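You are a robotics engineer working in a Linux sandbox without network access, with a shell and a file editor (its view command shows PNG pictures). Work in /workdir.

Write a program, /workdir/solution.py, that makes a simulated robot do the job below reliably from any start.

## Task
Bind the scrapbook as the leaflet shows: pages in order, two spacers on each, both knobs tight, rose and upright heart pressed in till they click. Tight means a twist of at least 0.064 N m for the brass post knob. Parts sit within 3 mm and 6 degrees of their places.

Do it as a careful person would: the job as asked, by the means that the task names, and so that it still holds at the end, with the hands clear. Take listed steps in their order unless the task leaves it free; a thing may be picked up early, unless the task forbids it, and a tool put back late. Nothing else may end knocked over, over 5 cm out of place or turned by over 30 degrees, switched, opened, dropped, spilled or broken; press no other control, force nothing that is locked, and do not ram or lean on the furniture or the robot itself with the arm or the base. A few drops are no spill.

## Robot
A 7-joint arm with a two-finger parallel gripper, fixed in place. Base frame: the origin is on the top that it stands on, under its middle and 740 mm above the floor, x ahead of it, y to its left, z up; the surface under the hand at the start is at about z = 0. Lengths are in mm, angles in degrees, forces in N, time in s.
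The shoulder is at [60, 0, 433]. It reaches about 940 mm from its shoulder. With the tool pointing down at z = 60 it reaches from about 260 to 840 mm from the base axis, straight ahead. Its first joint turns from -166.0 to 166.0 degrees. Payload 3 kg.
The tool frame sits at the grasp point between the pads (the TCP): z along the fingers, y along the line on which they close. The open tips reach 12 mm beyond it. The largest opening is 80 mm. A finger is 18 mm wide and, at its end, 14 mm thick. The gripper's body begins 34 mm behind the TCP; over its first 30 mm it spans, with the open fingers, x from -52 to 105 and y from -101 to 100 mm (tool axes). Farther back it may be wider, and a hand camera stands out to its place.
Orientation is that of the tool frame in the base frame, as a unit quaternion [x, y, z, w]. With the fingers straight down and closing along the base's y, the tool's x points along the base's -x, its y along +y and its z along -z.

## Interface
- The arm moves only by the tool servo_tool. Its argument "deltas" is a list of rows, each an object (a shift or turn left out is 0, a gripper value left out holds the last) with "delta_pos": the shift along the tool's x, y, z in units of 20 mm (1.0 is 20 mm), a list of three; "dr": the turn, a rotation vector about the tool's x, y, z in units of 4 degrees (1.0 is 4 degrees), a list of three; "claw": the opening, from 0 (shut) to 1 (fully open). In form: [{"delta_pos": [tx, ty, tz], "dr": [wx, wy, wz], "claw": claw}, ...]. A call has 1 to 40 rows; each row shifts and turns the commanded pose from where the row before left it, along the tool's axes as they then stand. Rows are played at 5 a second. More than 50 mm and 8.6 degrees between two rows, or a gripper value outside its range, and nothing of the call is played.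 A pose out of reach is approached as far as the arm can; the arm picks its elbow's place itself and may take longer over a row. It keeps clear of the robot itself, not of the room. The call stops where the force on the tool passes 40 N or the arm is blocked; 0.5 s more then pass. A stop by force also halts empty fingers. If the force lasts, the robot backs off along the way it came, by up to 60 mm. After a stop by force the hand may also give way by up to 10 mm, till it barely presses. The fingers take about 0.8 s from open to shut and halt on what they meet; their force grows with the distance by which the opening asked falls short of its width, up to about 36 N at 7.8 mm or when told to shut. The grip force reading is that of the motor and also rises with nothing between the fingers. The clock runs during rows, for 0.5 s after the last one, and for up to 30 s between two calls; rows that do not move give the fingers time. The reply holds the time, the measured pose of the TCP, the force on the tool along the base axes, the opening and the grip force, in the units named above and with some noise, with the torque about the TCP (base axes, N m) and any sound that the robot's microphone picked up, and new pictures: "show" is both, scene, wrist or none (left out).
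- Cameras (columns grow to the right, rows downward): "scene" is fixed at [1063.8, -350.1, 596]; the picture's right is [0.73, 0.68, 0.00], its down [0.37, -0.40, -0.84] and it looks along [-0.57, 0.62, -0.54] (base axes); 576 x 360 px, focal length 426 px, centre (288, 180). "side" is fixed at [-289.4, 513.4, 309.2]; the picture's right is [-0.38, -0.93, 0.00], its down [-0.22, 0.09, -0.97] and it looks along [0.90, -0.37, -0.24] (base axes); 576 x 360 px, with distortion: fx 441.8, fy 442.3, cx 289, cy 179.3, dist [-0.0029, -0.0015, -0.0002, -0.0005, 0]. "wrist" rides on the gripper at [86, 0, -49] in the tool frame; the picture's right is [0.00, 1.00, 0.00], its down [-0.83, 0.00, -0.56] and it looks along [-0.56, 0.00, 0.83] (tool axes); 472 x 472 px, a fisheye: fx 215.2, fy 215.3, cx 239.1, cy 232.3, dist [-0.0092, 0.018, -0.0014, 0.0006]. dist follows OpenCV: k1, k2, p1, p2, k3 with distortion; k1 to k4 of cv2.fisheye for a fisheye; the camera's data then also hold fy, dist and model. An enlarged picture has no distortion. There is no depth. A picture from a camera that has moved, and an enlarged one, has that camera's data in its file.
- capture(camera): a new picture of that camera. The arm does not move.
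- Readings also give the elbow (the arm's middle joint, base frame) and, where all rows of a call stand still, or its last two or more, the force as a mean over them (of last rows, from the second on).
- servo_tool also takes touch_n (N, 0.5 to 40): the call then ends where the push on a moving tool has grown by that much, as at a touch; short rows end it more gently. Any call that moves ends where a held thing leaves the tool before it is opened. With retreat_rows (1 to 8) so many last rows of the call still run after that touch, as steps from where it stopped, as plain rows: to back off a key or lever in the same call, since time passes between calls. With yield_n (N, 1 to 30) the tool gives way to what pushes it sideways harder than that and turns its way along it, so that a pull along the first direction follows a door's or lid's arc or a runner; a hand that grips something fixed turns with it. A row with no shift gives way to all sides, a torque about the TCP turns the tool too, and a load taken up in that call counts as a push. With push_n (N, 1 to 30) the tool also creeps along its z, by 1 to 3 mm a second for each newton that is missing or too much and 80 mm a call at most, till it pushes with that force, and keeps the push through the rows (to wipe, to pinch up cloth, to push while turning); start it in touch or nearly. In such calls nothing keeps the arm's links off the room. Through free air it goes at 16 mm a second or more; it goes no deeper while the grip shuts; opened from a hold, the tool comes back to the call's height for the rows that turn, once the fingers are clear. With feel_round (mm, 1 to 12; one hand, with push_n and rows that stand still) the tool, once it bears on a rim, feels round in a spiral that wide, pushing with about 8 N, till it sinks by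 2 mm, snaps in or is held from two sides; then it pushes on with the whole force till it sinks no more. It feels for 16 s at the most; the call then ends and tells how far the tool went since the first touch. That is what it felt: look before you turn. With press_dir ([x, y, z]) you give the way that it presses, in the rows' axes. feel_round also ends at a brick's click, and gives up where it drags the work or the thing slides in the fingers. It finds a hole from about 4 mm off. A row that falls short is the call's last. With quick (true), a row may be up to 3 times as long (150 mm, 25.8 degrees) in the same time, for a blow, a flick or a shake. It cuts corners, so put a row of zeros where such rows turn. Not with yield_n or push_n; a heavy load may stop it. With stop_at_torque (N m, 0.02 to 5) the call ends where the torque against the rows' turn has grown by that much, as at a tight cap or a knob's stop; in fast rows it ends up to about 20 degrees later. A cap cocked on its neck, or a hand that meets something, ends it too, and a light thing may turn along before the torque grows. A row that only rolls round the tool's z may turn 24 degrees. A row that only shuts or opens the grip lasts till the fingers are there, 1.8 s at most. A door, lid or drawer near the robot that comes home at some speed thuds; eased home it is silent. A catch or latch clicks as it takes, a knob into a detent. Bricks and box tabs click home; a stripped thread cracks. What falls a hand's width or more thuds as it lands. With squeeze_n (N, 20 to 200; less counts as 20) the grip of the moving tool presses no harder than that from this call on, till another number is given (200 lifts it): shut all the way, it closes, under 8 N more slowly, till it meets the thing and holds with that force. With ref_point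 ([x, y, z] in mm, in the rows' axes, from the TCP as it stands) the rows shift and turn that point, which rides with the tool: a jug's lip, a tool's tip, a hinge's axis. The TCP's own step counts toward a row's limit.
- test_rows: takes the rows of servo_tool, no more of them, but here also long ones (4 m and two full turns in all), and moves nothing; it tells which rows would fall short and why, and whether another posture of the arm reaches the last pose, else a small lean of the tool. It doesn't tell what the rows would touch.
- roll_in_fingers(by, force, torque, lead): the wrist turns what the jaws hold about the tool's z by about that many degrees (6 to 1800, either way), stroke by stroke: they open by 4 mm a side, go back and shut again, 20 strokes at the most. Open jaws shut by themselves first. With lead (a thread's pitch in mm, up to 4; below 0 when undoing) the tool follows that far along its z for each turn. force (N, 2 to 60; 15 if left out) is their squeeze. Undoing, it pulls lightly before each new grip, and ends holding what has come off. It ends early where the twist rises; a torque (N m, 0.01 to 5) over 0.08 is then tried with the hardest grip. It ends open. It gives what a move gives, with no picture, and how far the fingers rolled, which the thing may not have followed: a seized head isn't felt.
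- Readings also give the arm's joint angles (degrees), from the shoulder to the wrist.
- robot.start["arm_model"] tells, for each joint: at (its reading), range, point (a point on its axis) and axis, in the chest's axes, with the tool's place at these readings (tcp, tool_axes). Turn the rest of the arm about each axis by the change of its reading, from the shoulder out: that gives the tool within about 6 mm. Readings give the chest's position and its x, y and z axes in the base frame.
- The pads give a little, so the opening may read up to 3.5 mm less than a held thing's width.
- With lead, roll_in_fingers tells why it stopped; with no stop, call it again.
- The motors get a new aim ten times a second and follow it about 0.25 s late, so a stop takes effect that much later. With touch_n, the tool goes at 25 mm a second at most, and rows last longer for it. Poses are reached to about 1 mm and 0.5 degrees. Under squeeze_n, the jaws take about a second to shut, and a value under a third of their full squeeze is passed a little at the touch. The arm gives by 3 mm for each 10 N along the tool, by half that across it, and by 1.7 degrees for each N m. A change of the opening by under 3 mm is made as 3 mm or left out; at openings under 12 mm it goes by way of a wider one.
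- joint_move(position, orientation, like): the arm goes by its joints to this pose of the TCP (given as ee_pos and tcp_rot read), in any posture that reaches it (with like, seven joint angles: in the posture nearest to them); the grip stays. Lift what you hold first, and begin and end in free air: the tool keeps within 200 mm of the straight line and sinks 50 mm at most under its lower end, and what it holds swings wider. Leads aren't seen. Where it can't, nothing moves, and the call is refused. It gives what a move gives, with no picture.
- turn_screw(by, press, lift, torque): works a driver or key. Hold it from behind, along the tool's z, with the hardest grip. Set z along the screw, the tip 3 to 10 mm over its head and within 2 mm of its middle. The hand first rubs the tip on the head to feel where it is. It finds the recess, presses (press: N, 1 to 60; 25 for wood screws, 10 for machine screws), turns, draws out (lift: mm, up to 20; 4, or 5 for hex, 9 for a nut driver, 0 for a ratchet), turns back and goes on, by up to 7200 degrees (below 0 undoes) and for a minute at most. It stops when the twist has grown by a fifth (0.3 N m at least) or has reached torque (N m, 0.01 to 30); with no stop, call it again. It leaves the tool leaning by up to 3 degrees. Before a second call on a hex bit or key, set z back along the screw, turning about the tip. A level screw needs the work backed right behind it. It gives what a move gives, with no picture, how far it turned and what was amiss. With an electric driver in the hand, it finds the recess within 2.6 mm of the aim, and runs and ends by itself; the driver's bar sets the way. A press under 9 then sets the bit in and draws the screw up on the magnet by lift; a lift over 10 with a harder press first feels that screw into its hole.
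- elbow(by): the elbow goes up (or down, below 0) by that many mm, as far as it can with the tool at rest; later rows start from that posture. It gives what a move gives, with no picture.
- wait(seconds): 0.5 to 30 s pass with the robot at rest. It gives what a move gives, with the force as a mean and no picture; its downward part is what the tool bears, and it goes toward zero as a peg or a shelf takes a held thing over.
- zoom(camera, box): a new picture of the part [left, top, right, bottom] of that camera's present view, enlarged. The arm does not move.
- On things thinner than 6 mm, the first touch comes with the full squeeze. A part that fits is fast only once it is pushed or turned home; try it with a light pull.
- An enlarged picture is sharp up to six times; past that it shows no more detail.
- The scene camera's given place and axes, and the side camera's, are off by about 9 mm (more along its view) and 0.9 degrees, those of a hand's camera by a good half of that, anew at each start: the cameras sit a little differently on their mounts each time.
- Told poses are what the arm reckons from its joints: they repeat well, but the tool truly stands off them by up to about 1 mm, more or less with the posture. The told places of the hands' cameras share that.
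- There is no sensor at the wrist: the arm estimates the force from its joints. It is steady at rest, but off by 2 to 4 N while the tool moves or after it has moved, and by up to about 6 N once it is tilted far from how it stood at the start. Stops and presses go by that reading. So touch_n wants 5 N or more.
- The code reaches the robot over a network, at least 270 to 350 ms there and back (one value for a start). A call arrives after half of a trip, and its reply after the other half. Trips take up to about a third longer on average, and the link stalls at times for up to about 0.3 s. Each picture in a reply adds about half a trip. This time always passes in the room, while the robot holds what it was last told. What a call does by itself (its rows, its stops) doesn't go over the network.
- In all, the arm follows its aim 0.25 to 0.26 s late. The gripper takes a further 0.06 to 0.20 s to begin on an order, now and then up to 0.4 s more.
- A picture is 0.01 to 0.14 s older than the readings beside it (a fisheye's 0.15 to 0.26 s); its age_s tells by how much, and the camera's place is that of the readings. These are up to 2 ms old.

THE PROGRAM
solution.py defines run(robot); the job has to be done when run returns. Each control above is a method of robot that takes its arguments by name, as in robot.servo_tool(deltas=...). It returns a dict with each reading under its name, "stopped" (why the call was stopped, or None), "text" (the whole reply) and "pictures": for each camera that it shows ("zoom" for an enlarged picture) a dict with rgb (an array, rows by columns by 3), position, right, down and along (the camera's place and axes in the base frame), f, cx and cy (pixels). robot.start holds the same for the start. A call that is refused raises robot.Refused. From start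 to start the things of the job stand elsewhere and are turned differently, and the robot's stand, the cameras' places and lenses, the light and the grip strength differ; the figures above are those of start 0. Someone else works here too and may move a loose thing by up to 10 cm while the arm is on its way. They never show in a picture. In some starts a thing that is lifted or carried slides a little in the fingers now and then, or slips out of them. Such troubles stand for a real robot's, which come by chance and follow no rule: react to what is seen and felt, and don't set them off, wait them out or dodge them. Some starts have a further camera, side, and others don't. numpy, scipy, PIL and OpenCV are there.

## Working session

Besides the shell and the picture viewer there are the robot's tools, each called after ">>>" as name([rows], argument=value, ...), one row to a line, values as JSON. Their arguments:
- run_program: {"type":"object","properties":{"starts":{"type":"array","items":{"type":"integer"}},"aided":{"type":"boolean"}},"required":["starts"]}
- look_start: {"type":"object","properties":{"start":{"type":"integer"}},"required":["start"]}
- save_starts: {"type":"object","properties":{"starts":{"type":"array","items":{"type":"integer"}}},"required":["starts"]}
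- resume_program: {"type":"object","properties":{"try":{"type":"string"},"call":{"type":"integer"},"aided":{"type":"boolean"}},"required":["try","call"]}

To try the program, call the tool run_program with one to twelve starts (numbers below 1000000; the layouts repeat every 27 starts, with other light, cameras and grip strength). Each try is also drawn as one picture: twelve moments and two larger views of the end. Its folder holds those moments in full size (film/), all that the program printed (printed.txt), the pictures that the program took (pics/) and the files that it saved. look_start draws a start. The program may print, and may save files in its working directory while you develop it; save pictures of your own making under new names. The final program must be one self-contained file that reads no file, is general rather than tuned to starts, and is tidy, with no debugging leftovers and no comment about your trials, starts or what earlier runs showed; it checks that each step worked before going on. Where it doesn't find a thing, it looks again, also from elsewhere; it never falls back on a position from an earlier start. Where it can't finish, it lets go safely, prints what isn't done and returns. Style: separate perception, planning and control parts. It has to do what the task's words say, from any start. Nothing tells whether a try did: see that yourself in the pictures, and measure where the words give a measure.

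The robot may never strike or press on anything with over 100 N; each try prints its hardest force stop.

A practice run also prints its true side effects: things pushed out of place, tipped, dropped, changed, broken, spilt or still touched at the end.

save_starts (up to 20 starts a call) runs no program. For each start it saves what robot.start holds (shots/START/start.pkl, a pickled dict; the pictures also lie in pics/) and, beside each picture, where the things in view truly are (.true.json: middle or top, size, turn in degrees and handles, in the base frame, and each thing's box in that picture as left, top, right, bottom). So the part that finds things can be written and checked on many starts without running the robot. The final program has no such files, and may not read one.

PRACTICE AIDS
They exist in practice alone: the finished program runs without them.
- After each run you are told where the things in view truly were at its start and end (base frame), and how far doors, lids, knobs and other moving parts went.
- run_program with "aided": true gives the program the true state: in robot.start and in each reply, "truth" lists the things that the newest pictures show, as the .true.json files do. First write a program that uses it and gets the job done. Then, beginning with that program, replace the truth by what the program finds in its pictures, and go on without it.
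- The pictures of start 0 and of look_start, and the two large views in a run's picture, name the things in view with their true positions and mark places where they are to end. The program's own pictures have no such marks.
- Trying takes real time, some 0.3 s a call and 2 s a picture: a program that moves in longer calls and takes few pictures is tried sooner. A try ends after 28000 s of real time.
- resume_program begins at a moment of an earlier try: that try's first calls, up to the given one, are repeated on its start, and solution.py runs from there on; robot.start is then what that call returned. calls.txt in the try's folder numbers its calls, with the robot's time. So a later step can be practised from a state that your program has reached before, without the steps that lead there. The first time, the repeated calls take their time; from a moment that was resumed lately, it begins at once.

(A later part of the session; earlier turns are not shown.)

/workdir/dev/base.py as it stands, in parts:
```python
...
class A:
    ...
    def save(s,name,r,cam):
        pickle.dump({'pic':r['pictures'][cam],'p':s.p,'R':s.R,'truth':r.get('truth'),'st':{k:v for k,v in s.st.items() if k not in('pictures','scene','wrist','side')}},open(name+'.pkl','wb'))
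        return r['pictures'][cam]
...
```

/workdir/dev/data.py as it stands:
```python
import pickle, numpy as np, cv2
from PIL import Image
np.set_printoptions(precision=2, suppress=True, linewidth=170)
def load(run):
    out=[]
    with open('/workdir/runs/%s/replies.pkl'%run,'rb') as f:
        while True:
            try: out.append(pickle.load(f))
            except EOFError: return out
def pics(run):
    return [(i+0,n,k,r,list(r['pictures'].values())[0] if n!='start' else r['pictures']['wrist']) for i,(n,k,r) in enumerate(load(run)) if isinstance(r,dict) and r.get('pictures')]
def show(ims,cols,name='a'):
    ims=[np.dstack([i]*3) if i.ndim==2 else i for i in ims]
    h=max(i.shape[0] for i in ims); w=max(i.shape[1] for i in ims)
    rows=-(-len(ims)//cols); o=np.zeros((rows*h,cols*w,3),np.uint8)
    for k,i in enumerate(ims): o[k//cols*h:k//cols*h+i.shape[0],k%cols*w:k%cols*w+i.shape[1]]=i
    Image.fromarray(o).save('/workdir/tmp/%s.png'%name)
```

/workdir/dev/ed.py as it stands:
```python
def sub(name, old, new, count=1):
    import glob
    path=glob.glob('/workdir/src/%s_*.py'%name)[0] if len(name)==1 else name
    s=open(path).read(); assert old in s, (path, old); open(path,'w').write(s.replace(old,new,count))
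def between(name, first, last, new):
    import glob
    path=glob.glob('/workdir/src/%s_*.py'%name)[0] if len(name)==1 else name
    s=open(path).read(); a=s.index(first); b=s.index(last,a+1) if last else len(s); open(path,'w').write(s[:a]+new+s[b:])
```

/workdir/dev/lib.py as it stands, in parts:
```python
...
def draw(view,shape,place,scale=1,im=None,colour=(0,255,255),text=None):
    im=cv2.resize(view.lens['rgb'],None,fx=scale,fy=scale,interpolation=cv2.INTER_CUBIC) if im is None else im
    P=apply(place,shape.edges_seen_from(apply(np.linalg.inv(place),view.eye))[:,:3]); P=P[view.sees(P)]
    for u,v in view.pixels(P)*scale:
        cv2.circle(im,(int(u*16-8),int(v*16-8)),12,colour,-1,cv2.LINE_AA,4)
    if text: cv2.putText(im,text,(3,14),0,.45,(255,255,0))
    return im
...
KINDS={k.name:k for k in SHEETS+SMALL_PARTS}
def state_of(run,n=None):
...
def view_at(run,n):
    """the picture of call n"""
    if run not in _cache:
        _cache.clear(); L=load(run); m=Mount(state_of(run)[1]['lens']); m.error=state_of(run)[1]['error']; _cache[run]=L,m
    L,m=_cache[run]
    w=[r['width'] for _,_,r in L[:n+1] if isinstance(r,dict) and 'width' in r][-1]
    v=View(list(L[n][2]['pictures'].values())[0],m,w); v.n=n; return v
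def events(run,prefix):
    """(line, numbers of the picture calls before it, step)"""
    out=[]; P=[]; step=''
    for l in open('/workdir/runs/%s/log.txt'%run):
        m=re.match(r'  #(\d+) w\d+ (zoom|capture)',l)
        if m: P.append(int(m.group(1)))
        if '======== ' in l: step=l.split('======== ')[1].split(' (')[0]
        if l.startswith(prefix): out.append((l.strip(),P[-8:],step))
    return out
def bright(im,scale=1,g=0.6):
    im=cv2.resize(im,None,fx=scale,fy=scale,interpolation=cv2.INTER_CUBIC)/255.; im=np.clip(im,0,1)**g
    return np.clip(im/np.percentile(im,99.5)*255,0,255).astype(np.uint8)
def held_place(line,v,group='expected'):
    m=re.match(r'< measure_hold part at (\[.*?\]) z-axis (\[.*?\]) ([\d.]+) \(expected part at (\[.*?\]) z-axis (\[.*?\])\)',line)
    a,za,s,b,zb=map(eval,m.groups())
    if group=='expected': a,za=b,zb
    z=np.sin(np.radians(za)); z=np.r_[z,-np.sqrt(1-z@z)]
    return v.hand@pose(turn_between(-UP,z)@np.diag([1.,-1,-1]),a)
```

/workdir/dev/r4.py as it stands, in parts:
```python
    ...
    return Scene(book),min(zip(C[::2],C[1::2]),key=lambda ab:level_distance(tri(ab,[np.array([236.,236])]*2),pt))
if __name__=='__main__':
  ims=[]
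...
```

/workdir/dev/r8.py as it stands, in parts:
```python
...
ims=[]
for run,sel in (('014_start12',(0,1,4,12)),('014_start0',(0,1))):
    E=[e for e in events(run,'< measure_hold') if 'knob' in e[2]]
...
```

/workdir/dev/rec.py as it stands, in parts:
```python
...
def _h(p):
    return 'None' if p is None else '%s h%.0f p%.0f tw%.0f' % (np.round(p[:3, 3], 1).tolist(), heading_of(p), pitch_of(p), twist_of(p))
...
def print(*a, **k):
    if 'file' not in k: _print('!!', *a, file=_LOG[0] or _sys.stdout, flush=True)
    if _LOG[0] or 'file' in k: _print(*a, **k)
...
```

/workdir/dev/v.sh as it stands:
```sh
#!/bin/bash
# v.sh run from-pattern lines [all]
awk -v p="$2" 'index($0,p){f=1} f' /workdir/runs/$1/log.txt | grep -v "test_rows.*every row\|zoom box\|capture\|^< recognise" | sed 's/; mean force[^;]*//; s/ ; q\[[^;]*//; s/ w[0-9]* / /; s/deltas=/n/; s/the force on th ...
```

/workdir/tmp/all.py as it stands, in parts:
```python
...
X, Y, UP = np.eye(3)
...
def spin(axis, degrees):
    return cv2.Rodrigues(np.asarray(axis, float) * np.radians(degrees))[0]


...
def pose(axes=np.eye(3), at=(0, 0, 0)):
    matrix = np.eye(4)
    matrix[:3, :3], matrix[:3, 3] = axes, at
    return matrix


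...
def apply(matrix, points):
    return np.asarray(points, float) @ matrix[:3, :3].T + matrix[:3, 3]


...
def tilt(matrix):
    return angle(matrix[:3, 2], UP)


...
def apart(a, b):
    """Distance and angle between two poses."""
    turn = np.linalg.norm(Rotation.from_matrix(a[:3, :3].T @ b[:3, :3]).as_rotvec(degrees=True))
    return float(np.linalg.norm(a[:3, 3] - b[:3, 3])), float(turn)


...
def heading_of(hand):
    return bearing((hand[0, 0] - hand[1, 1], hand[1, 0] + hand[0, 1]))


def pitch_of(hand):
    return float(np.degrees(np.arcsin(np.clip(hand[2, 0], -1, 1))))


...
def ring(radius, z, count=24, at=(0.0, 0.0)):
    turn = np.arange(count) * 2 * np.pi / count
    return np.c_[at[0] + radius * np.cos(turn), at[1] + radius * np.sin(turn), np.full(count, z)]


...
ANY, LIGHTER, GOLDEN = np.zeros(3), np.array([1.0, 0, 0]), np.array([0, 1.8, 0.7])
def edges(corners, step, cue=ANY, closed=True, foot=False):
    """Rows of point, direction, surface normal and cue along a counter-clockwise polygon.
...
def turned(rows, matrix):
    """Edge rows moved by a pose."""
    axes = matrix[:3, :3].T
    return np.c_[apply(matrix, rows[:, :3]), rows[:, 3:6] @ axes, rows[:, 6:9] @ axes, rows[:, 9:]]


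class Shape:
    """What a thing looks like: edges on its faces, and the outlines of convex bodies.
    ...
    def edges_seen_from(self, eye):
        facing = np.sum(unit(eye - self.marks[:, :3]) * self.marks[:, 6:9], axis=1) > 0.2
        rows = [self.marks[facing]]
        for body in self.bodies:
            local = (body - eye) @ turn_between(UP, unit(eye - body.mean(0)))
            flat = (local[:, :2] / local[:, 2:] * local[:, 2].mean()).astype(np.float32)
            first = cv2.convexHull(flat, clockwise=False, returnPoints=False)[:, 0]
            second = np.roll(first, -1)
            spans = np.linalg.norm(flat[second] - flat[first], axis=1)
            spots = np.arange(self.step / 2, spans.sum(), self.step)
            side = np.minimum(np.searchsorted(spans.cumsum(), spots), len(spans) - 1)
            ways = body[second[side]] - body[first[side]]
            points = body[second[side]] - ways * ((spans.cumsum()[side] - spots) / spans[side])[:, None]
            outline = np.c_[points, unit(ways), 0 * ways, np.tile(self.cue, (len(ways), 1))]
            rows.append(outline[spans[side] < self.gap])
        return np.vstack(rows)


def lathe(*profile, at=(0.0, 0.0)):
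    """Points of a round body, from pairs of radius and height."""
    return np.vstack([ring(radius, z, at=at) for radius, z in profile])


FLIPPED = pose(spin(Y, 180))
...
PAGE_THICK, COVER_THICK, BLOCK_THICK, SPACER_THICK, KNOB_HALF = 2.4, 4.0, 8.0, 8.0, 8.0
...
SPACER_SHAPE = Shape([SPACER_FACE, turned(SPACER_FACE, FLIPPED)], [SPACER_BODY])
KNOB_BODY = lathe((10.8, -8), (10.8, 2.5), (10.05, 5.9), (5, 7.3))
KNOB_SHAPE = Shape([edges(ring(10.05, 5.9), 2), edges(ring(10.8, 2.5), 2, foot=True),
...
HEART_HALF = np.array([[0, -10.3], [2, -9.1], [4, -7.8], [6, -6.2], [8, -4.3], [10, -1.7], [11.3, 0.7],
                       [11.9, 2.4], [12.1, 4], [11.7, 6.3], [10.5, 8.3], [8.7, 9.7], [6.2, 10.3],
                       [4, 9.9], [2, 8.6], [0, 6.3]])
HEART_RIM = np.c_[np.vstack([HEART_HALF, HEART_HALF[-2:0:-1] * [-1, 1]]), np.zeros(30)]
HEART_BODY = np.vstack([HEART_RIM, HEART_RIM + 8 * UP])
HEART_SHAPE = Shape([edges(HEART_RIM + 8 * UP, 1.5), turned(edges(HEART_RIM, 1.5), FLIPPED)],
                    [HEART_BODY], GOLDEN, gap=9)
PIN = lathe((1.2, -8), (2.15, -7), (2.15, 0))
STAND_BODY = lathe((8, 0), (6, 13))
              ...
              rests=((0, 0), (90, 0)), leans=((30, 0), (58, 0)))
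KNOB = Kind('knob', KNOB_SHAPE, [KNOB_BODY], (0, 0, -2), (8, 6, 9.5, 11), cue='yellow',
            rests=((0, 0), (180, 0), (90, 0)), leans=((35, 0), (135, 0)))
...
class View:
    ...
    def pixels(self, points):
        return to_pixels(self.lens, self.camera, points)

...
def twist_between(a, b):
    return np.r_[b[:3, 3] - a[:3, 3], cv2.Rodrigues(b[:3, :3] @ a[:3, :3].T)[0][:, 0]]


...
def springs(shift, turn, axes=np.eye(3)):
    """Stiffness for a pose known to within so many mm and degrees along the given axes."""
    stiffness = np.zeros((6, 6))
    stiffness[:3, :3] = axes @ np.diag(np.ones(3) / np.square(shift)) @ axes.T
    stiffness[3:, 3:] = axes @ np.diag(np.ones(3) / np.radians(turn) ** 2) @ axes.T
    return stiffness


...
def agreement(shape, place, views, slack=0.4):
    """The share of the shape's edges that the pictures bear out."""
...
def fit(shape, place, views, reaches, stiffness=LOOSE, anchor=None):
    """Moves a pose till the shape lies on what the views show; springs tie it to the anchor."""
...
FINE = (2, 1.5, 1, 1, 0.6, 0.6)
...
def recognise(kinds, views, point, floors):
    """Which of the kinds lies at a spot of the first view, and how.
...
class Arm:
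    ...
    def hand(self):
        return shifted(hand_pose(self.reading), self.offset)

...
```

View /workdir/tmp/a.png

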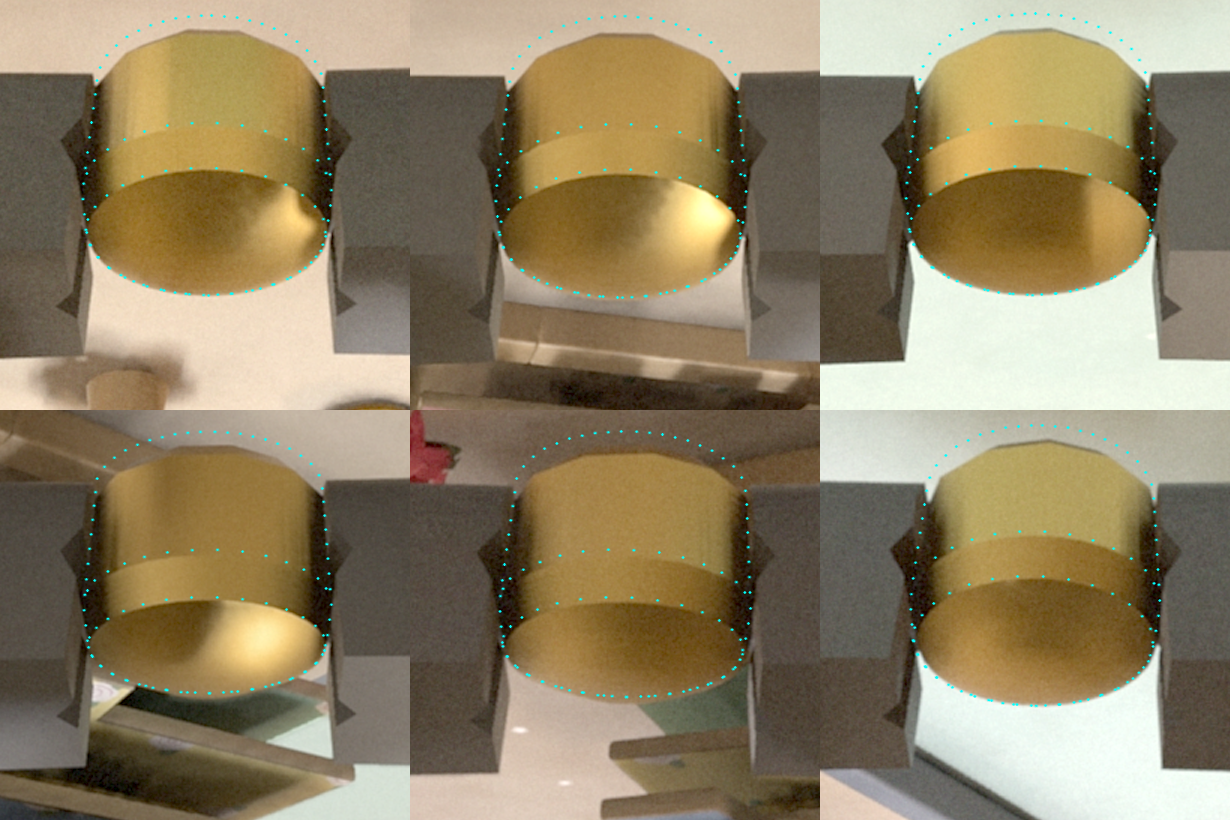

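```bash
cd /workdir; cat > dev/r9.py <<'E'
from lib import *
from scipy.optimize import minimize
def parse(line):
    m=re.search(r'(\[.*?\]) t([\d.]+) y(-?[\d.]+)',line); return np.array(eval(m.group(1))),float(m.group(2)),float(m.group(3))
def collect(name,runs,nmax=99):
    data=[]
    for run in runs:
        E=[e for e in events(run,('< measure_hold','< choose_pick','< is_there True '+name)) if name in e[2] or 'True '+name in e[0]]
        prev=''; k=0
        for l,P,_ in E:
            if l.startswith('< is_there') and k<nmax:
                at,t,y=parse(l); V=[view_at(run,n) for n in P[-2:]]; kind=KINDS[name]
                p=recognise([kind],V,at if name!='heart' else at+[0,0,3],[11 if at[2]>12 else 0])[1]; p[2,3]=round(p[2,3]/11-0.7)*11+(8 if name=='knob' else 7 if name=='heart' else 4); last=p
                if name!='spacer' or tilt(p)<1: data.append((V,p,springs((3,3,0.3),(0.3,0.3,10)),0)); k+=1
            if l.startswith('< measure_hold') and prev.startswith('< choose') and k<nmax:
                v=view_at(run,P[-1]); p=held_place(l,v)
                if name=='heart': p=p@pose(spin(UP,90))
                if name=='heart': p=max([p,p@pose(spin(UP,180))],key=lambda q:agreement(HEART_SHAPE,q,[v],1.5))
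                data.append(([v],p,springs((.25,.3,.3),(1,1,1),v.hand[:3,:3]),1))
            prev=l
    return data
def knob(t):
    r0,z0,r1,z1,r2,z2,r3,z3=t
    return Shape([edges(ring(r2,z2),2),edges(ring(r1,z1),2,foot=True)],[lathe((r0,z0),(r1,z1),(r2,z2),(r3,z3))],GOLDEN)
def heart(t):
    sx,sy,dy,zb,zt,tip,cheek=t
    h=HEART_HALF.copy(); w=np.clip(1-abs(h[:,1]+4.5)/6,0,1); h[:,0]+=cheek*w; h[:,1]+=tip*np.clip(1-h[:,0]/8,0,1)*(h[:,1]<0); h=h*[sx/12.1,sy/10.3]+[0,dy]
    rim=np.c_[np.vstack([h,h[-2:0:-1]*[-1,1]]),np.zeros(30)]; heart.h=h
    return Shape([edges(rim+zt*UP,1.5),turned(edges(rim-zb*UP,1.5),FLIPPED)],[np.vstack([rim+zb*UP,rim+zt*UP])],GOLDEN,gap=9)
def score(sh,data):
    s=[]
    for V,p,K,_ in data:
        q=fit(sh,p,V,(1.2,0.8,0.6),K,p); d=twist_between(p,q); s.append(agreement(sh,q,V,0.25)-0.002*d@K@d)
    return np.mean(s)
if __name__=='__main__':
    name=sys.argv[1]; make,t={'knob':(knob,[10.7,-6.3,10.8,2.5,10.05,5.9,5,7.3]),'heart':(heart,[12.1,10.3,0,0,8,0,0])}[name]
    data=collect(name,['014_start0','014_start12','014_start6'],5); print(len(data),sum(d[3] for d in data))
    t=np.array(t,float); best=score(make(t),data); print(best)
    for step in (0.4,0.2,0.2,0.1,0.1):
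        for i in range(len(t)):
            for sg in (1,-1):
                while True:
                    u=t.copy(); u[i]+=sg*step; s=score(make(u),data)
                    if s<=best+0.0005: break
                    t,best=u,s
    print(t,best); sh=make(t)
    if name=='heart': print(heart.h.round(1).tolist())
    ims=[]
    for V,p,K,h in data:
        if h:
            q=fit(sh,p,V,FINE,springs((2,1,2),(4,8,4),V[0].hand[:3,:3]),p); print(((q[:3,3]-p[:3,3])@V[0].hand[:3,:3]).round(2),round(apart(p,q)[1],1),round(agreement(sh,q,V),2),end='; ')
            if len(ims)<3: ims.append(draw(V[0],sh,fit(sh,p,V,FINE,K,p),1.5,bright(V[0].lens['rgb'],1.5))[130:580,130:580])
    show(ims,3,name)
E
python dev/r9.py knob > tmp/o1 2>&1 & python dev/r9.py heart > tmp/o2 2>&1; wait; cat tmp/o1; echo; cat tmp/o2; python -c "
from PIL import Image; import numpy as np
Image.fromarray(np.vstack([np.array(Image.open('/workdir/tmp/%s.png'%n)) for n in ('knob','heart')])).save('/workdir/tmp/a.png')"
```

```text
18 8
0.7237487645049153
[10.4  -6.5  10.8   2.7  10.05  6.    5.    7.1 ] 0.744193474886288
[ 0.69  0.41 -0.6 ] 0.4 0.76; [-0.54  0.27  0.39] 1.0 0.85; [-0.44  0.3   0.16] 0.6 0.82; [-0.21  0.34  0.1 ] 0.7 0.86; [-0.14  0.1   0.13] 0.7 0.84; [-0.59  0.08  0.2 ] 0.6 0.8; [-0.85  0.1   0.71] 0.7 0.81; [-0.67  0.08  0.43] 0.6 0.84; 
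8 3
0.5830185608916428
[12.  10.   0.8  0.4  8.  -0.3  0. ] 0.7056676145184293
[[0.0, -9.5], [2.0, -8.3], [4.0, -6.9], [6.0, -5.3], [7.9, -3.4], [9.9, -0.9], [11.2, 1.5], [11.8, 3.1], [12.0, 4.7], [11.6, 6.9], [10.4, 8.9], [8.6, 10.2], [6.1, 10.8], [4.0, 10.4], [2.0, 9.1], [0.0, 6.9]]
[-0.22  0.21 -0.35] 1.3 0.87; [ 0.12  0.03 -0.32] 1.1 0.9; [0.69 0.25 0.11] 4.7 0.75; 
```

View /workdir/tmp/a.png

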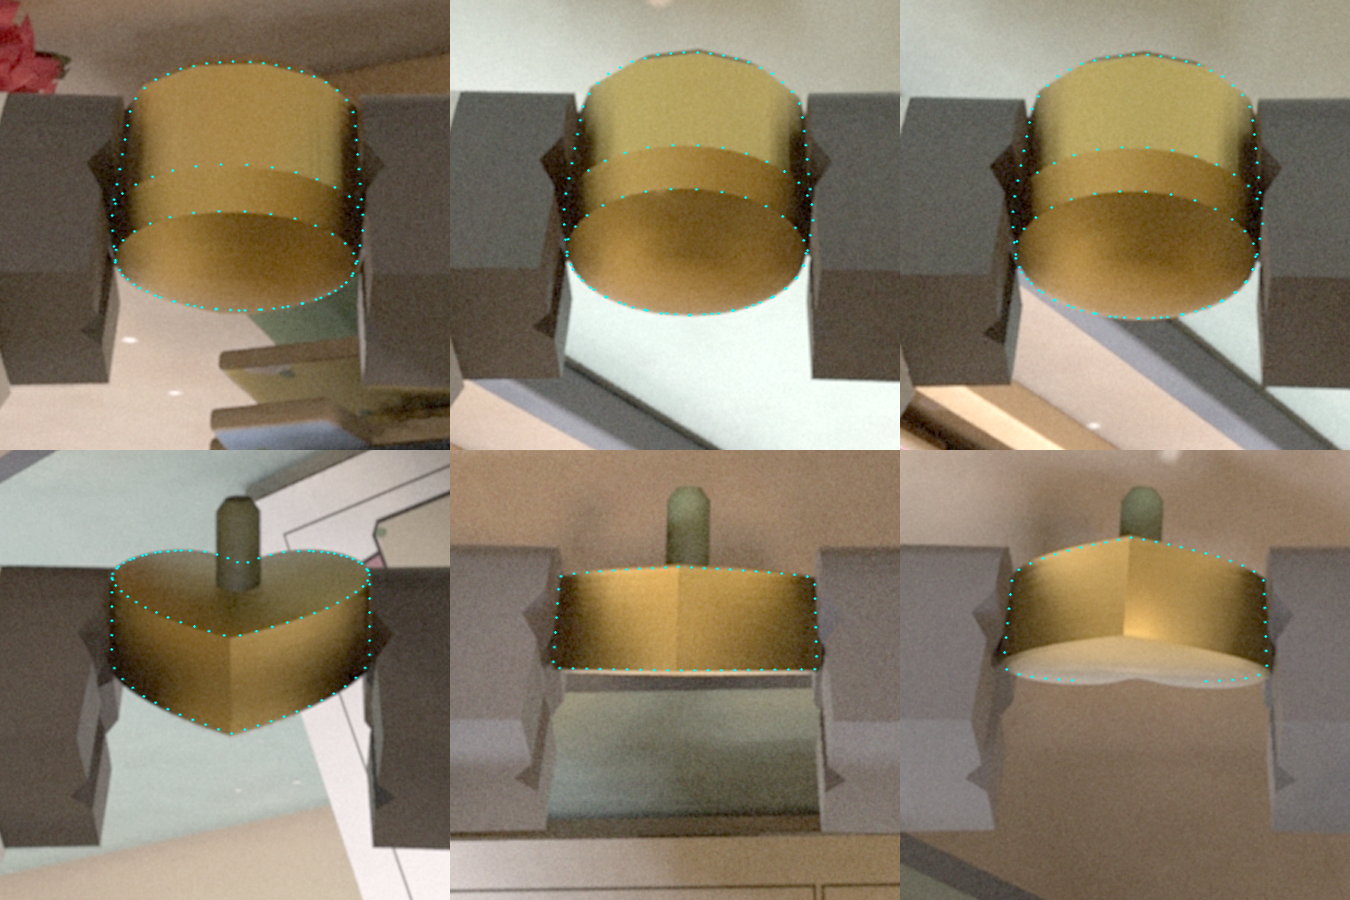

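```bash
cd /workdir; cat > dev/r10.py <<'E'
from r9 import *
data=[d for d in collect('heart',['014_start0'],5) if d[3]]
sh=heart([12,10,0.8,0.4,8,-0.3,0]); ims=[]
for V,p,K,h in data:
    q=fit(sh,p,V,FINE,springs((1,1,1),(4,4,4),V[0].hand[:3,:3]),p)
    for y in (0,0.8,1.6):
        pin=Shape([],[lathe((1.2,-8),(2,-7),(2,0.4),at=(0,y))])
        s=fit(pin,q,V,(1,.6,.6),springs((1,0.01,1),0.01,q[:3,:3]),q); print(y,apply(np.linalg.inv(q),s[:3,3]),round(agreement(pin,s,V),2),end=' | ')
    print()
    im=bright(V[0].lens['rgb'],2.5); im=draw(V[0],sh,q,2.5,im); im=draw(V[0],Shape([edges(ring(2,-0.4,at=(0,0.8)),.5)*1],[lathe((1.2,-8),(2,-7),(2,0.4),at=(0,0.8))],step=.5),q,2.5,im,(255,0,255))
    c=(V[0].pixels(q[:3,3])*2.5).astype(int); ims.append(im[c[1]-200:c[1]+260,c[0]-230:c[0]+230])
show(ims,3)
E
python dev/r10.py
```

```text
0 [-0.01 -0.    0.24] 0.9 | 0.8 [0.03 0.   0.29] 0.81 | 1.6 [ 0.08  0.   -0.13] 0.72 | 
0 [-0.17  0.    0.57] 0.74 | 0.8 [-0.14  0.    0.53] 0.77 | 1.6 [-0.1   0.    0.46] 0.79 | 
0 [-0.17 -0.   -0.17] 0.46 | 0.8 [-0.16  0.    0.03] 0.52 | 1.6 [-0.1   0.    0.89] 0.63 | 
```

View /workdir/tmp/a.png

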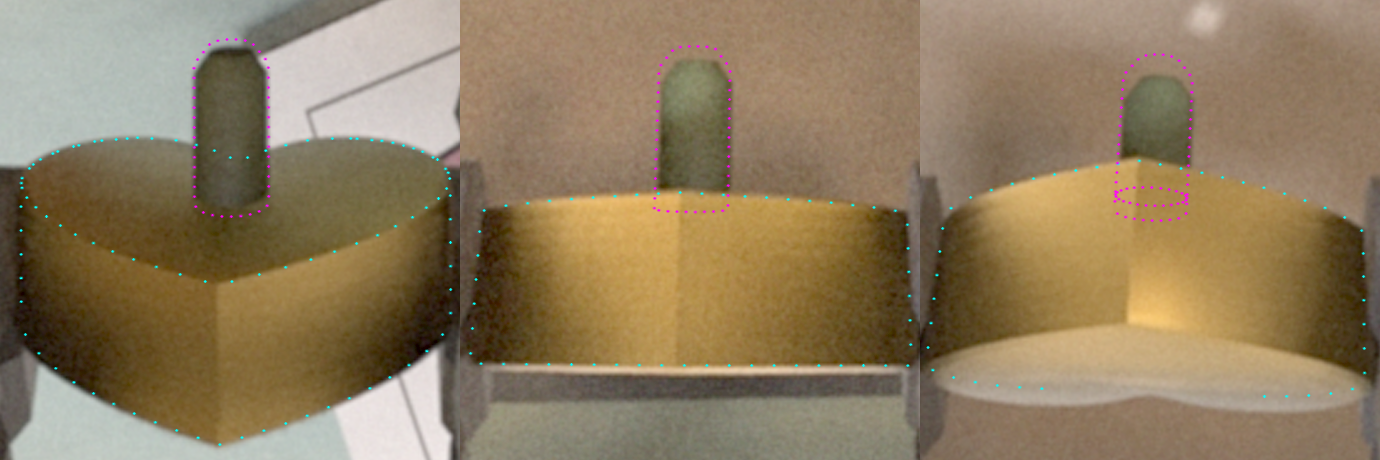

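```bash
cd /workdir; cat > dev/p4.py <<'E'
from ed import *
between('b','KNOB_BODY =','HEART_RIM =','''KNOB_BODY = lathe((10.4, -6.5), (10.8, 2.7), (10.05, 6), (5, 7.1))
KNOB_BOSS = lathe((8, -KNOB_HALF), (8, 0))
KNOB_SHAPE = Shape([edges(ring(10.05, 6), 2), edges(ring(10.8, 2.7), 2, foot=True),
                    turned(np.vstack([edges(ring(10.4, 6.5), 2), edges(ring(3, 8), 1.5)]), FLIPPED)],
                   [KNOB_BODY], GOLDEN)
HEART_HALF = np.array([[0, -11.25], [2, -10.05], [4, -8.65], [6, -7.05], [7.9, -5.15], [9.9, -2.65],
                       [11.2, -0.25], [11.8, 1.35], [12, 2.95], [11.6, 5.15], [10.4, 7.15],
                       [8.6, 8.45], [6.1, 9.05], [4, 8.65], [2, 7.35], [0, 5.15]])
''')
sub('b','HEART_RIM + 8 * UP','HEART_RIM + 7.7 * UP',2)
sub('b','PIN = lathe((1.2, -8), (2.15, -7), (2.15, 0))','PIN = lathe((1.1, -7.6), (2, -6.5), (2, 0))')
sub('b',"KNOB_SHAPE, [KNOB_BODY], (0","KNOB_SHAPE, [KNOB_BODY, KNOB_BOSS], (0")
sub('b',"self.marks[:, 6:9], axis=1) > 0.2","self.marks[:, 6:9], axis=1) > 0.12")
E
python dev/p4.py; grep -n "take_stock" runs/014_start6/log.txt | cut -c1-520 | sed -n '1,3p'; dev/v.sh 014_start6 "======== lower spacer on the blue" 1; grep "is_there False" runs/014_start6/log.txt | tail -3;  grep "take_stock" runs/014_start12/log.txt | cut -c1-420 | sed -n '4,5p;12,15p'; dev/v.sh 014_start12 "======== lower spacer on the blue" 80 | grep -v "^> \|take_stock"| tail -12
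```

```text
33:< take_stock leaflet [48.1, 211.6, -10.9] t0.2 y-0.3 pink page [0, 343, 18] t1; green page [538, 497, 13] t8; yellow page [169, 285, 18] t1; blue page [452, 699, 18] t1; front cover [257, 567, 19] t0; knob [448, 541, 21] 2.4; knob [406, 581, 21] 2.5; rose [372, 617, 29] 2.5; spacer [160, 374, 17] 2.1; spacer [85, 306, 17] 2.0; spacer [194, 415, 17] 2.0; spacer [266, 281, 17] 2.2; spacer [132, 452, 17] 1.9; spacer [78, 441, 17] 2.4; knob [312, 644, 21] 2.2; spacer [173, 483, 17] 2.0; spacer [343, 311, 6] 1.7 (12.
587:< take_stock leaflet [48.4, 212.1, -10.9] t0.2 y-0.3 front cover [257, 567, 18] t0; knob [448, 542, 21] 2.8; knob [405, 583, 21] 2.8; rose [374, 617, 29] 2.7; knob [309, 644, 21] 2.7; spacer [78, 441, 17] 2.3 (6.1s)
609:< take_stock leaflet [48.2, 211.1, -10.9] t0.2 y-0.3 front cover [257, 567, 20] t0; knob [448, 541, 21] 2.3; knob [405, 581, 21] 2.4; rose [372, 618, 29] 2.5; knob [308, 643, 21] 2.7; spacer [78, 441, 17] 2.3 (4.8s)
> do ======== lower spacer on the blue page (call 444)
< is_there False spacer [73.0, 444.1, 18.8] t90.0 y-117.1 [0.22, 0.36] 
< is_there False spacer [72.8, 444.2, 18.9] t90.0 y27.3 [0.26, 0.36] 
< is_there False spacer [73.3, 443.9, 18.9] t90.0 y52.5 [0.24, 0.33] 
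< take_stock leaflet [48.4, 216.3, -10.7] t0.2 y0.0 front cover [594, 68, 19] t0; knob [367, -88, 21] 2.4; knob [447, 65, 21] 2.6; rose [479, 19, 29] 2.6; spacer [703, 116, 17] 2.1; knob [501, -38, 21] 2.6 (8.0s)
< take_stock leaflet [48.1, 215.6, -10.9] t0.2 y0.1 front cover [593, 68, 20] t0; rose [478, 19, 29] 2.5; knob [368, -91, 21] 2.1; knob [449, 63, 21] 1.8; spacer [700, 119, 17] 2.1; knob [503, -37, 21] 2.7 (5.5s)
< take_stock leaflet [48.4, 216.2, -10.7] t0.2 y0.1 front cover [593, 68, 19] t0; knob [366, -89, 21] 2.2; knob [448, 64, 21] 2.6; rose [477, 18, 29] 2.6; spacer [703, 116, 17] 2.1; knob [501, -38, 21] 2.6 (5.1s)
< take_stock leaflet [48.3, 215.6, -10.8] t0.2 y0.0 front cover [593, 69, 20] t0; rose [478, 19, 29] 2.5; knob [366, -90, 21] 2.2; knob [449, 63, 21] 1.8; spacer [700, 119, 17] 2.0; knob [501, -37, 21] 2.7 (4.3s)
< find_on_seat [0.0, 0.3, -0.7] t0.2 y-0.0 0.79 
< is_there True heart [504.0, -40.9, 17.9] t41.5 y6.3 [0.76, 0.67] 
< is_there True knob [367.8, -88.6, 19.3] t0.0 y6.6 [0.69, 0.67] 
< choose_pick cost 0.0 [0.0, -0.0, 6.0] [0.0, -0.0] grasp [367.8, -88.6, 25.3] h-128 p0 tw248 drop [567.0, 180.0, 82.9] h-90 p0 tw250 
< measure_hold [-2.63, -0.2, 6.88] [0.4, -1.1] 0.65 (expected [0.39, -0.01, 5.46] [-0.0, -0.3]) turn 1.1 
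< is_there True knob [407.6, 3.7, 19.4] t0.0 y-0.1 [0.66, 0.68] 
< choose_pick cost 0.0 [0.0, -0.0, 6.0] [0.0, -0.0] grasp [407.6, 3.7, 25.4] h-120 p-0 tw239 drop [567.0, 180.0, 82.9] h-105 p0 tw235 
< measure_hold [-1.24, 0.01, 6.3] [-0.4, -0.0] 0.61 (expected [0.13, -0.0, 5.82] [-0.1, -0.1]) turn 0.8 
< is_there True knob [426.4, 328.8, 8.5] t0.0 y-1.2 [0.78, 0.71] 
< choose_pick cost 0.0 [0.0, -0.0, 6.0] [0.0, -0.0] grasp [426.4, 328.8, 14.5] h-76 p0 tw242 drop [567.0, 180.0, 82.9] h-105 p0 tw235 
< measure_hold [-0.95, 0.03, 6.85] [-0.7, -0.1] 0.64 (expected [0.19, -0.0, 6.11] [-0.1, -0.1]) turn 0.7 
< measure_hold [-2.03, 0.09, 7.4] [-0.0, 0.2] 0.65 (expected [-0.95, 0.03, 6.85] [-0.7, -0.1]) turn 0.8 
```

```bash
cd /workdir; cat > dev/r11.py <<'E'
from lib import *
ims=[]
for run,sel in (('014_start6',(-1,-2)),('014_start12',(-4,-6))):
    E=[e for e in events(run,'< is_there False spacer') if 'lower spacer on the blue' in e[2]]
    for i in sel:
        l,P,_=E[i]; print(l)
        for n in P[-2:]:
            v=view_at(run,n); S,_=state_of(run,n); im=bright(v.lens['rgb']); at=np.array([76,440,15.]) if '6' in run[-1] else np.array([699,119,15.])
            print(v.eye,_h(v.hand) if 0 else (heading_of(v.hand),pitch_of(v.hand)))
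            ims.append(draw(v,SPACER_SHAPE,pose(at=at),1,im)[70:400,70:400])
show(ims,4)
E
python dev/r11.py
```

```text
< is_there False spacer [73.3, 443.9, 18.9] t90.0 y52.5 [0.24, 0.33]
[ 84.56 434.49 193.24] (-45.07405433693878, 0.32066981992634286)
[137.56 381.79 127.64] (-45.04789105607763, 0.3460678187630419)
< is_there False spacer [72.8, 444.2, 18.9] t90.0 y27.3 [0.26, 0.36]
[ 84.57 434.12 193.62] (-45.04048402198224, 0.5825624117517776)
[137.56 380.19 127.64] (-44.974319627661, 0.3267497050482875)
< is_there False spacer [700.9, 117.9, 19.3] t90.0 y131.1 [0.39, 0.43]
[694.14 129.74 182.84] (135.2340376304068, 0.030389881329477)
[641.45 181.44 116.65] (135.1622412417813, -0.016481691648633875)
< is_there False spacer [701.3, 117.5, 19.2] t90.0 y133.4 [0.42, 0.45]
[694.24 129.75 183.25] (135.31116650953962, 0.08828509935032759)
[642.34 181.75 117.25] (135.28906453938745, 0.07177331887754555)
```

View /workdir/tmp/a.png

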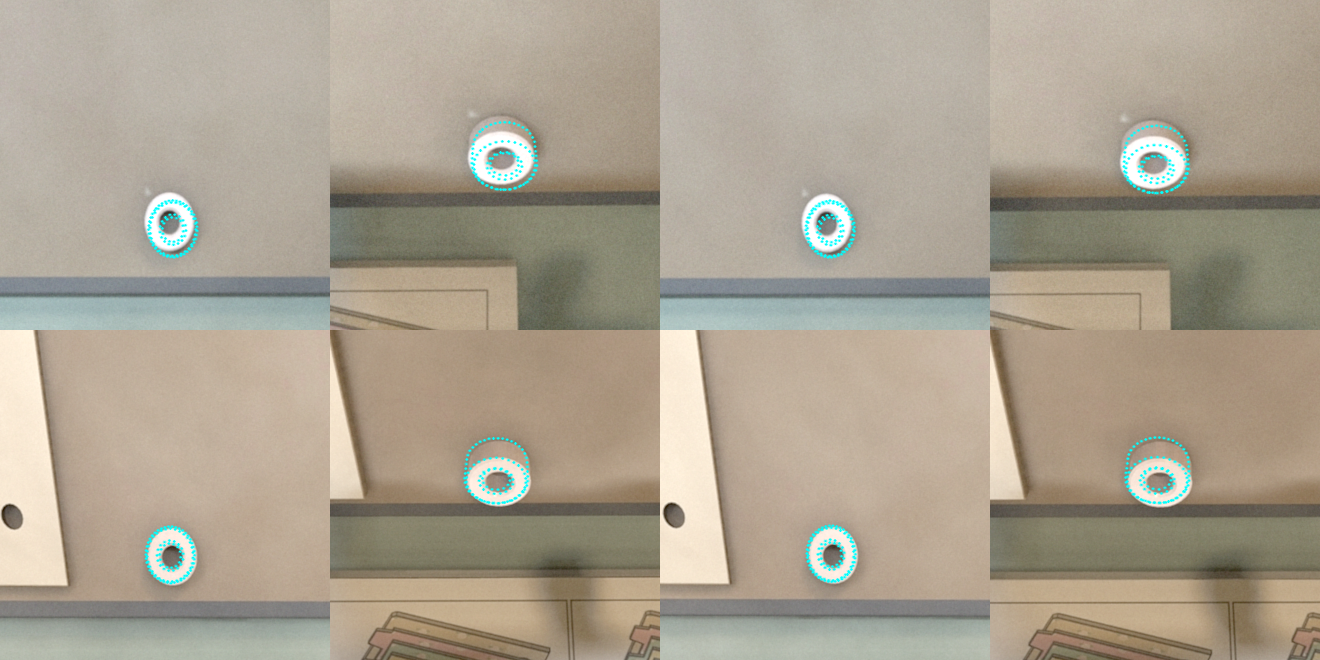

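```bash
cd /workdir; W=330 dev/v.sh 014_start13 "======== upper spacer on the pink" 16; echo; W=260 dev/v.sh 014_start13 "======== blue page" 14;  echo; W=260 dev/v.sh 014_start12 "======== yellow page" 14; echo; W=260 dev/v.sh 014_start6 "======== green page" 10
```

```text
> do ======== upper spacer on the pink page (call 60)
!! upper spacer on the pink page: a spacer is not where it was
> recover 
> survey 
< take_stock leaflet [42.2, 221.3, -10.8] t0.2 y-0.5 green page [783, 154, 17] t9; yellow page [221, 233, 17] t1; blue page [742, 398, 17] t0; front cover [485, 395, 19] t0; rose [599, 325, 29] 2.6; knob [727, 317, 21] 2.3; spacer [443, 322, 17] 2.0; spacer [325, 272, 17] 1.9; spacer [423, 168, 17] 2.5; knob [600, 260, 21] 2.3; 
< is_there True spacer [422.1, 169.4, 14.9] t0.0 y-1.4 [0.65, 0.73] 
< choose_pick cost 2.7 [-0.0, -0.0, 10.5] [-14.0, -0.0] grasp [422.0, 166.8, 25.0] h-91 p-14 tw251 drop [423.4, 270.9, 44.7] h-75 p-14 tw255 (1.8s)
< measure_hold [-1.44, -0.11, 11.05] [-15.3, 0.5] 0.86 (expected [0.08, -0.0, 11.1] [-14.2, -0.1]) turn 1.3 
  #109 go n8 t179.5 ; [424.9, 219.9, 100.5] ; F[0.2, -1.6, 1.0] ; w0.0; stopped in row 5: the held thing left the tool; the commanded pose is now the measured one
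!! upper spacer on the pink page: the move was cut short
> recover 
> survey 
< take_stock leaflet [42.2, 221.1, -10.9] t0.1 y-0.6 green page [784, 155, 16] t8; yellow page [221, 233, 17] t0; blue page [742, 398, 17] t0; knob [728, 318, 21] 2.3; spacer [443, 323, 17] 2.2; spacer [426, 174, 17] 2.5; knob [600, 260, 21] 2.4; spacer [308, 316, 17] 1.9; rose [599, 324, 29] 2.5; spacer [326, 272, 17] 1.9; spac
!! upper spacer on the pink page: a spacer is not where it was
> recover 
> survey 

> do ======== blue page (call 555)
< is_there True blue page [801.9, 393.0, 11.1] t0.2 y175.0 [0.88, 0.84] 
< choose_pick cost 3.8 [-54.19, -0.0, 38.54] [-20.0, -0.0] grasp [738.1, 398.6, 28.9] h175 p-20 tw141 drop [486.9, 245.4, 71.7] h0 p-20 tw334 
< measure_hold [-54.45, 0.2, 38.56] [-20.1, 0.3] 0.75 (expected [-54.08, 0.28, 38.69] [-20.1, 0.1]) turn 0.3 
< measure_hold [-54.39, 0.43, 38.61] [-20.1, 0.1] 0.77 (expected [-54.45, 0.2, 38.56] [-20.1, 0.3]) turn 0.3 
> insert [487.1, 245.4, 71.6] h-0 p-20 tw333
< measure_hold [-33.87, 0.43, 59.51] [-46.2, 0.6] 0.83 (expected [-54.39, 0.43, 38.61] [-20.1, 0.1]) turn 26.1 
< insert False depth 38.5 left 16.5 
> put_down 
!! blue page: there is no free spot for the blue page
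> recover 
> put_down 
!! blue page: there is no free spot for the blue page
> recover 

> do ======== yellow page (call 289)
< is_there True yellow page [724.3, 393.8, 11.2] t0.2 y-135.1 [0.75, 0.88] 
< choose_pick cost 0.3 [-60.0, -0.0, 15.6] [0.0, -0.0] grasp [681.7, 351.5, 26.7] h-135 p-0 tw195 drop [504.7, 157.5, 59.7] h-135 p0 tw205 
!! yellow page: the yellow page is not where it was
> recover 
> survey 
< take_stock leaflet [48.0, 215.7, -10.8] t0.2 y0.0 yellow page [686, 262, 18] t1; blue page [438, -187, 16] t8; front cover [593, 69, 20] t0; rose [478, 19, 29] 2.5; knob [367, -91, 21] 2.1; knob [449, 63, 21] 1.9; spacer [700, 119, 17] 1.9; knob [503, -37, 2
< is_there True yellow page [728.5, 305.8, 10.9] t0.1 y-133.3 [0.76, 0.85] 
< choose_pick cost 0.0 [-60.0, -0.0, 15.6] [0.0, -0.0] grasp [687.3, 262.2, 26.6] h-133 p0 tw204 drop [504.7, 157.5, 59.7] h-135 p0 tw205 
< measure_hold [-59.68, -0.22, 15.19] [0.1, -0.5] 0.79 (expected [-60.02, -0.12, 15.36] [0.2, -0.1]) turn 0.4 
< measure_hold [-60.22, 0.02, 15.05] [0.4, -0.1] 0.81 (expected [-59.68, -0.22, 15.19] [0.1, -0.5]) turn 0.5 
> insert [504.8, 157.3, 59.6] h-135 p0 tw206
< measure_hold [-60.11, 0.03, 15.03] [0.4, -0.0] 0.79 (expected [-60.22, 0.02, 15.05] [0.4, -0.1]) turn 0.0 
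< insert True depth 33.2 left 0.0 

> do ======== green page (call 138)
< is_there True green page [488.2, 462.0, 7.7] t7.3 y35.8 [0.83, 0.8] 
< choose_pick cost 0.0 [60.0, -0.0, 15.6] [-0.0, 0.0] grasp [538.2, 495.8, 21.8] h-144 p1 tw172 drop [345.6, 478.0, 48.9] h-135 p0 tw166 
< measure_hold [59.83, 0.16, 15.14] [-0.1, 0.1] 0.74 (expected [60.03, -0.01, 15.04] [-0.2, -0.1]) turn 0.2 
< measure_hold [59.82, 0.2, 15.12] [-0.1, 0.1] 0.73 (expected [59.83, 0.16, 15.14] [-0.1, 0.1]) turn 0.1 
> insert [345.5, 477.7, 48.5] h-135 p-0 tw166
< measure_hold [59.79, 0.3, 15.18] [-0.1, 0.3] 0.71 (expected [59.82, 0.2, 15.12] [-0.1, 0.1]) turn 0.2 
< insert True depth 43.8 left 0.0 
< find_on_seat [0.8, 0.1, -0.4] t0.3 y-0.2 0.75 
> do ======== upper spacer on the green page (call 175)
```

```bash
cd /workdir; cat > dev/r12.py <<'E'
from lib import *
ims=[]
for run in ('014_start13','014_start12','014_start6'):
    L=open('/workdir/runs/%s/log.txt'%run).read().split('\n')
    for l,P,step in events(run,'< measure_hold'):
        t=float(re.search(r'turn ([\d.]+)',l).group(1))
        if t>1.6 and 'page' in step and 'spacer' not in step:
            i=[k for k,x in enumerate(L) if x.strip()==l][0]; print(run,step,P[-1],t)
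            if t>7:
                for x in [y for y in L[max(0,i-14):i] if 'choose' in y or ' go ' in y][-4:]: print('     ',re.sub(r'; mean force[^;]*| ; q\[[^;]*','',x)[:170])
                v=view_at(run,P[-1]); ims.append(bright(v.lens['rgb'],0.72,0.8))
show(ims,4)
E
python dev/r12.py
```

```text
014_start13 green page 291 1.7
014_start13 green page 299 4.8
014_start13 yellow page 436 7.7
        #429 w923 go deltas=8 touch_n=8 t667.4 ; [481.8, 244.8, 84.6] ; F[0.2, -1.7, -0.9] ; w65.1
        #431 w934 go deltas=6 touch_n=10 t669.6 ; [482.3, 244.9, 77.2] ; F[-0.8, 0.1, 1.0] ; w65.1; stopped in row 2: the force on the tool changed by as much as was asked; the
        #432 w936 go deltas=4 t671.3 ; [482.4, 244.7, 100.6] ; F[-0.4, 0.4, -2.3] ; w65.1
        #435 w939 go deltas=3 t673.6 ; [483.3, 244.7, 102.5] ; F[-1.1, -0.4, -1.4] ; w65.1
014_start13 blue page 583 26.1
        #579 w1257 go deltas=2 t877.0 ; [486.7, 245.1, 97.5] ; F[-0.6, 0.6, -1.2] ; w65.1
        #580 w1258 go deltas=2 t878.4 ; [486.7, 245.2, 97.4] ; F[-1.2, 1.3, -0.5] ; w65.1
        #581 w1259 go deltas=2 t879.7 ; [487.1, 244.8, 97.3] ; F[-2.4, 1.6, -2.0] ; w65.1
        #582 w1266 go deltas=8 touch_n=8 t882.1 ; [487.6, 244.7, 88.0] ; F[-1.8, 1.8, 3.9] ; w65.1
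014_start12 pink page 43 26.7
        #39 w108 go deltas=2 t70.5 ; [800.1, 272.1, 40.3] ; F[0.1, -1.4, 0.9] ; w73.8
        #40 w109 go deltas=6 touch_n=8 t72.5 ; [799.9, 271.7, 28.4] ; F[-0.7, -1.9, -0.2] ; w73.8
        #41 w113 go deltas=2 squeeze_n=200 t74.4 ; [799.9, 271.9, 28.5] ; F[-0.7, -1.9, -0.3] ; w65.1
        #42 w117 go deltas=5 t76.3 ; [800.4, 272.2, 65.1] ; F[-0.9, -1.8, -2.0] ; w65.1
014_start6 yellow page 263 21.7
        #259 w510 go deltas=2 t375.1 ; [168.9, 285.1, 39.8] ; F[-0.9, 1.6, -0.9] ; w73.9
        #260 w511 go deltas=6 touch_n=8 t377.1 ; [169.3, 285.1, 27.8] ; F[0.0, -0.5, -0.1] ; w73.9
        #261 w515 go deltas=2 squeeze_n=200 t379.1 ; [169.3, 285.1, 27.7] ; F[0.0, -0.5, -0.1] ; w65.1
        #262 w518 go deltas=8 t381.5 ; [169.0, 285.3, 127.1] ; F[0.8, 0.8, -1.0] ; w65.1
```

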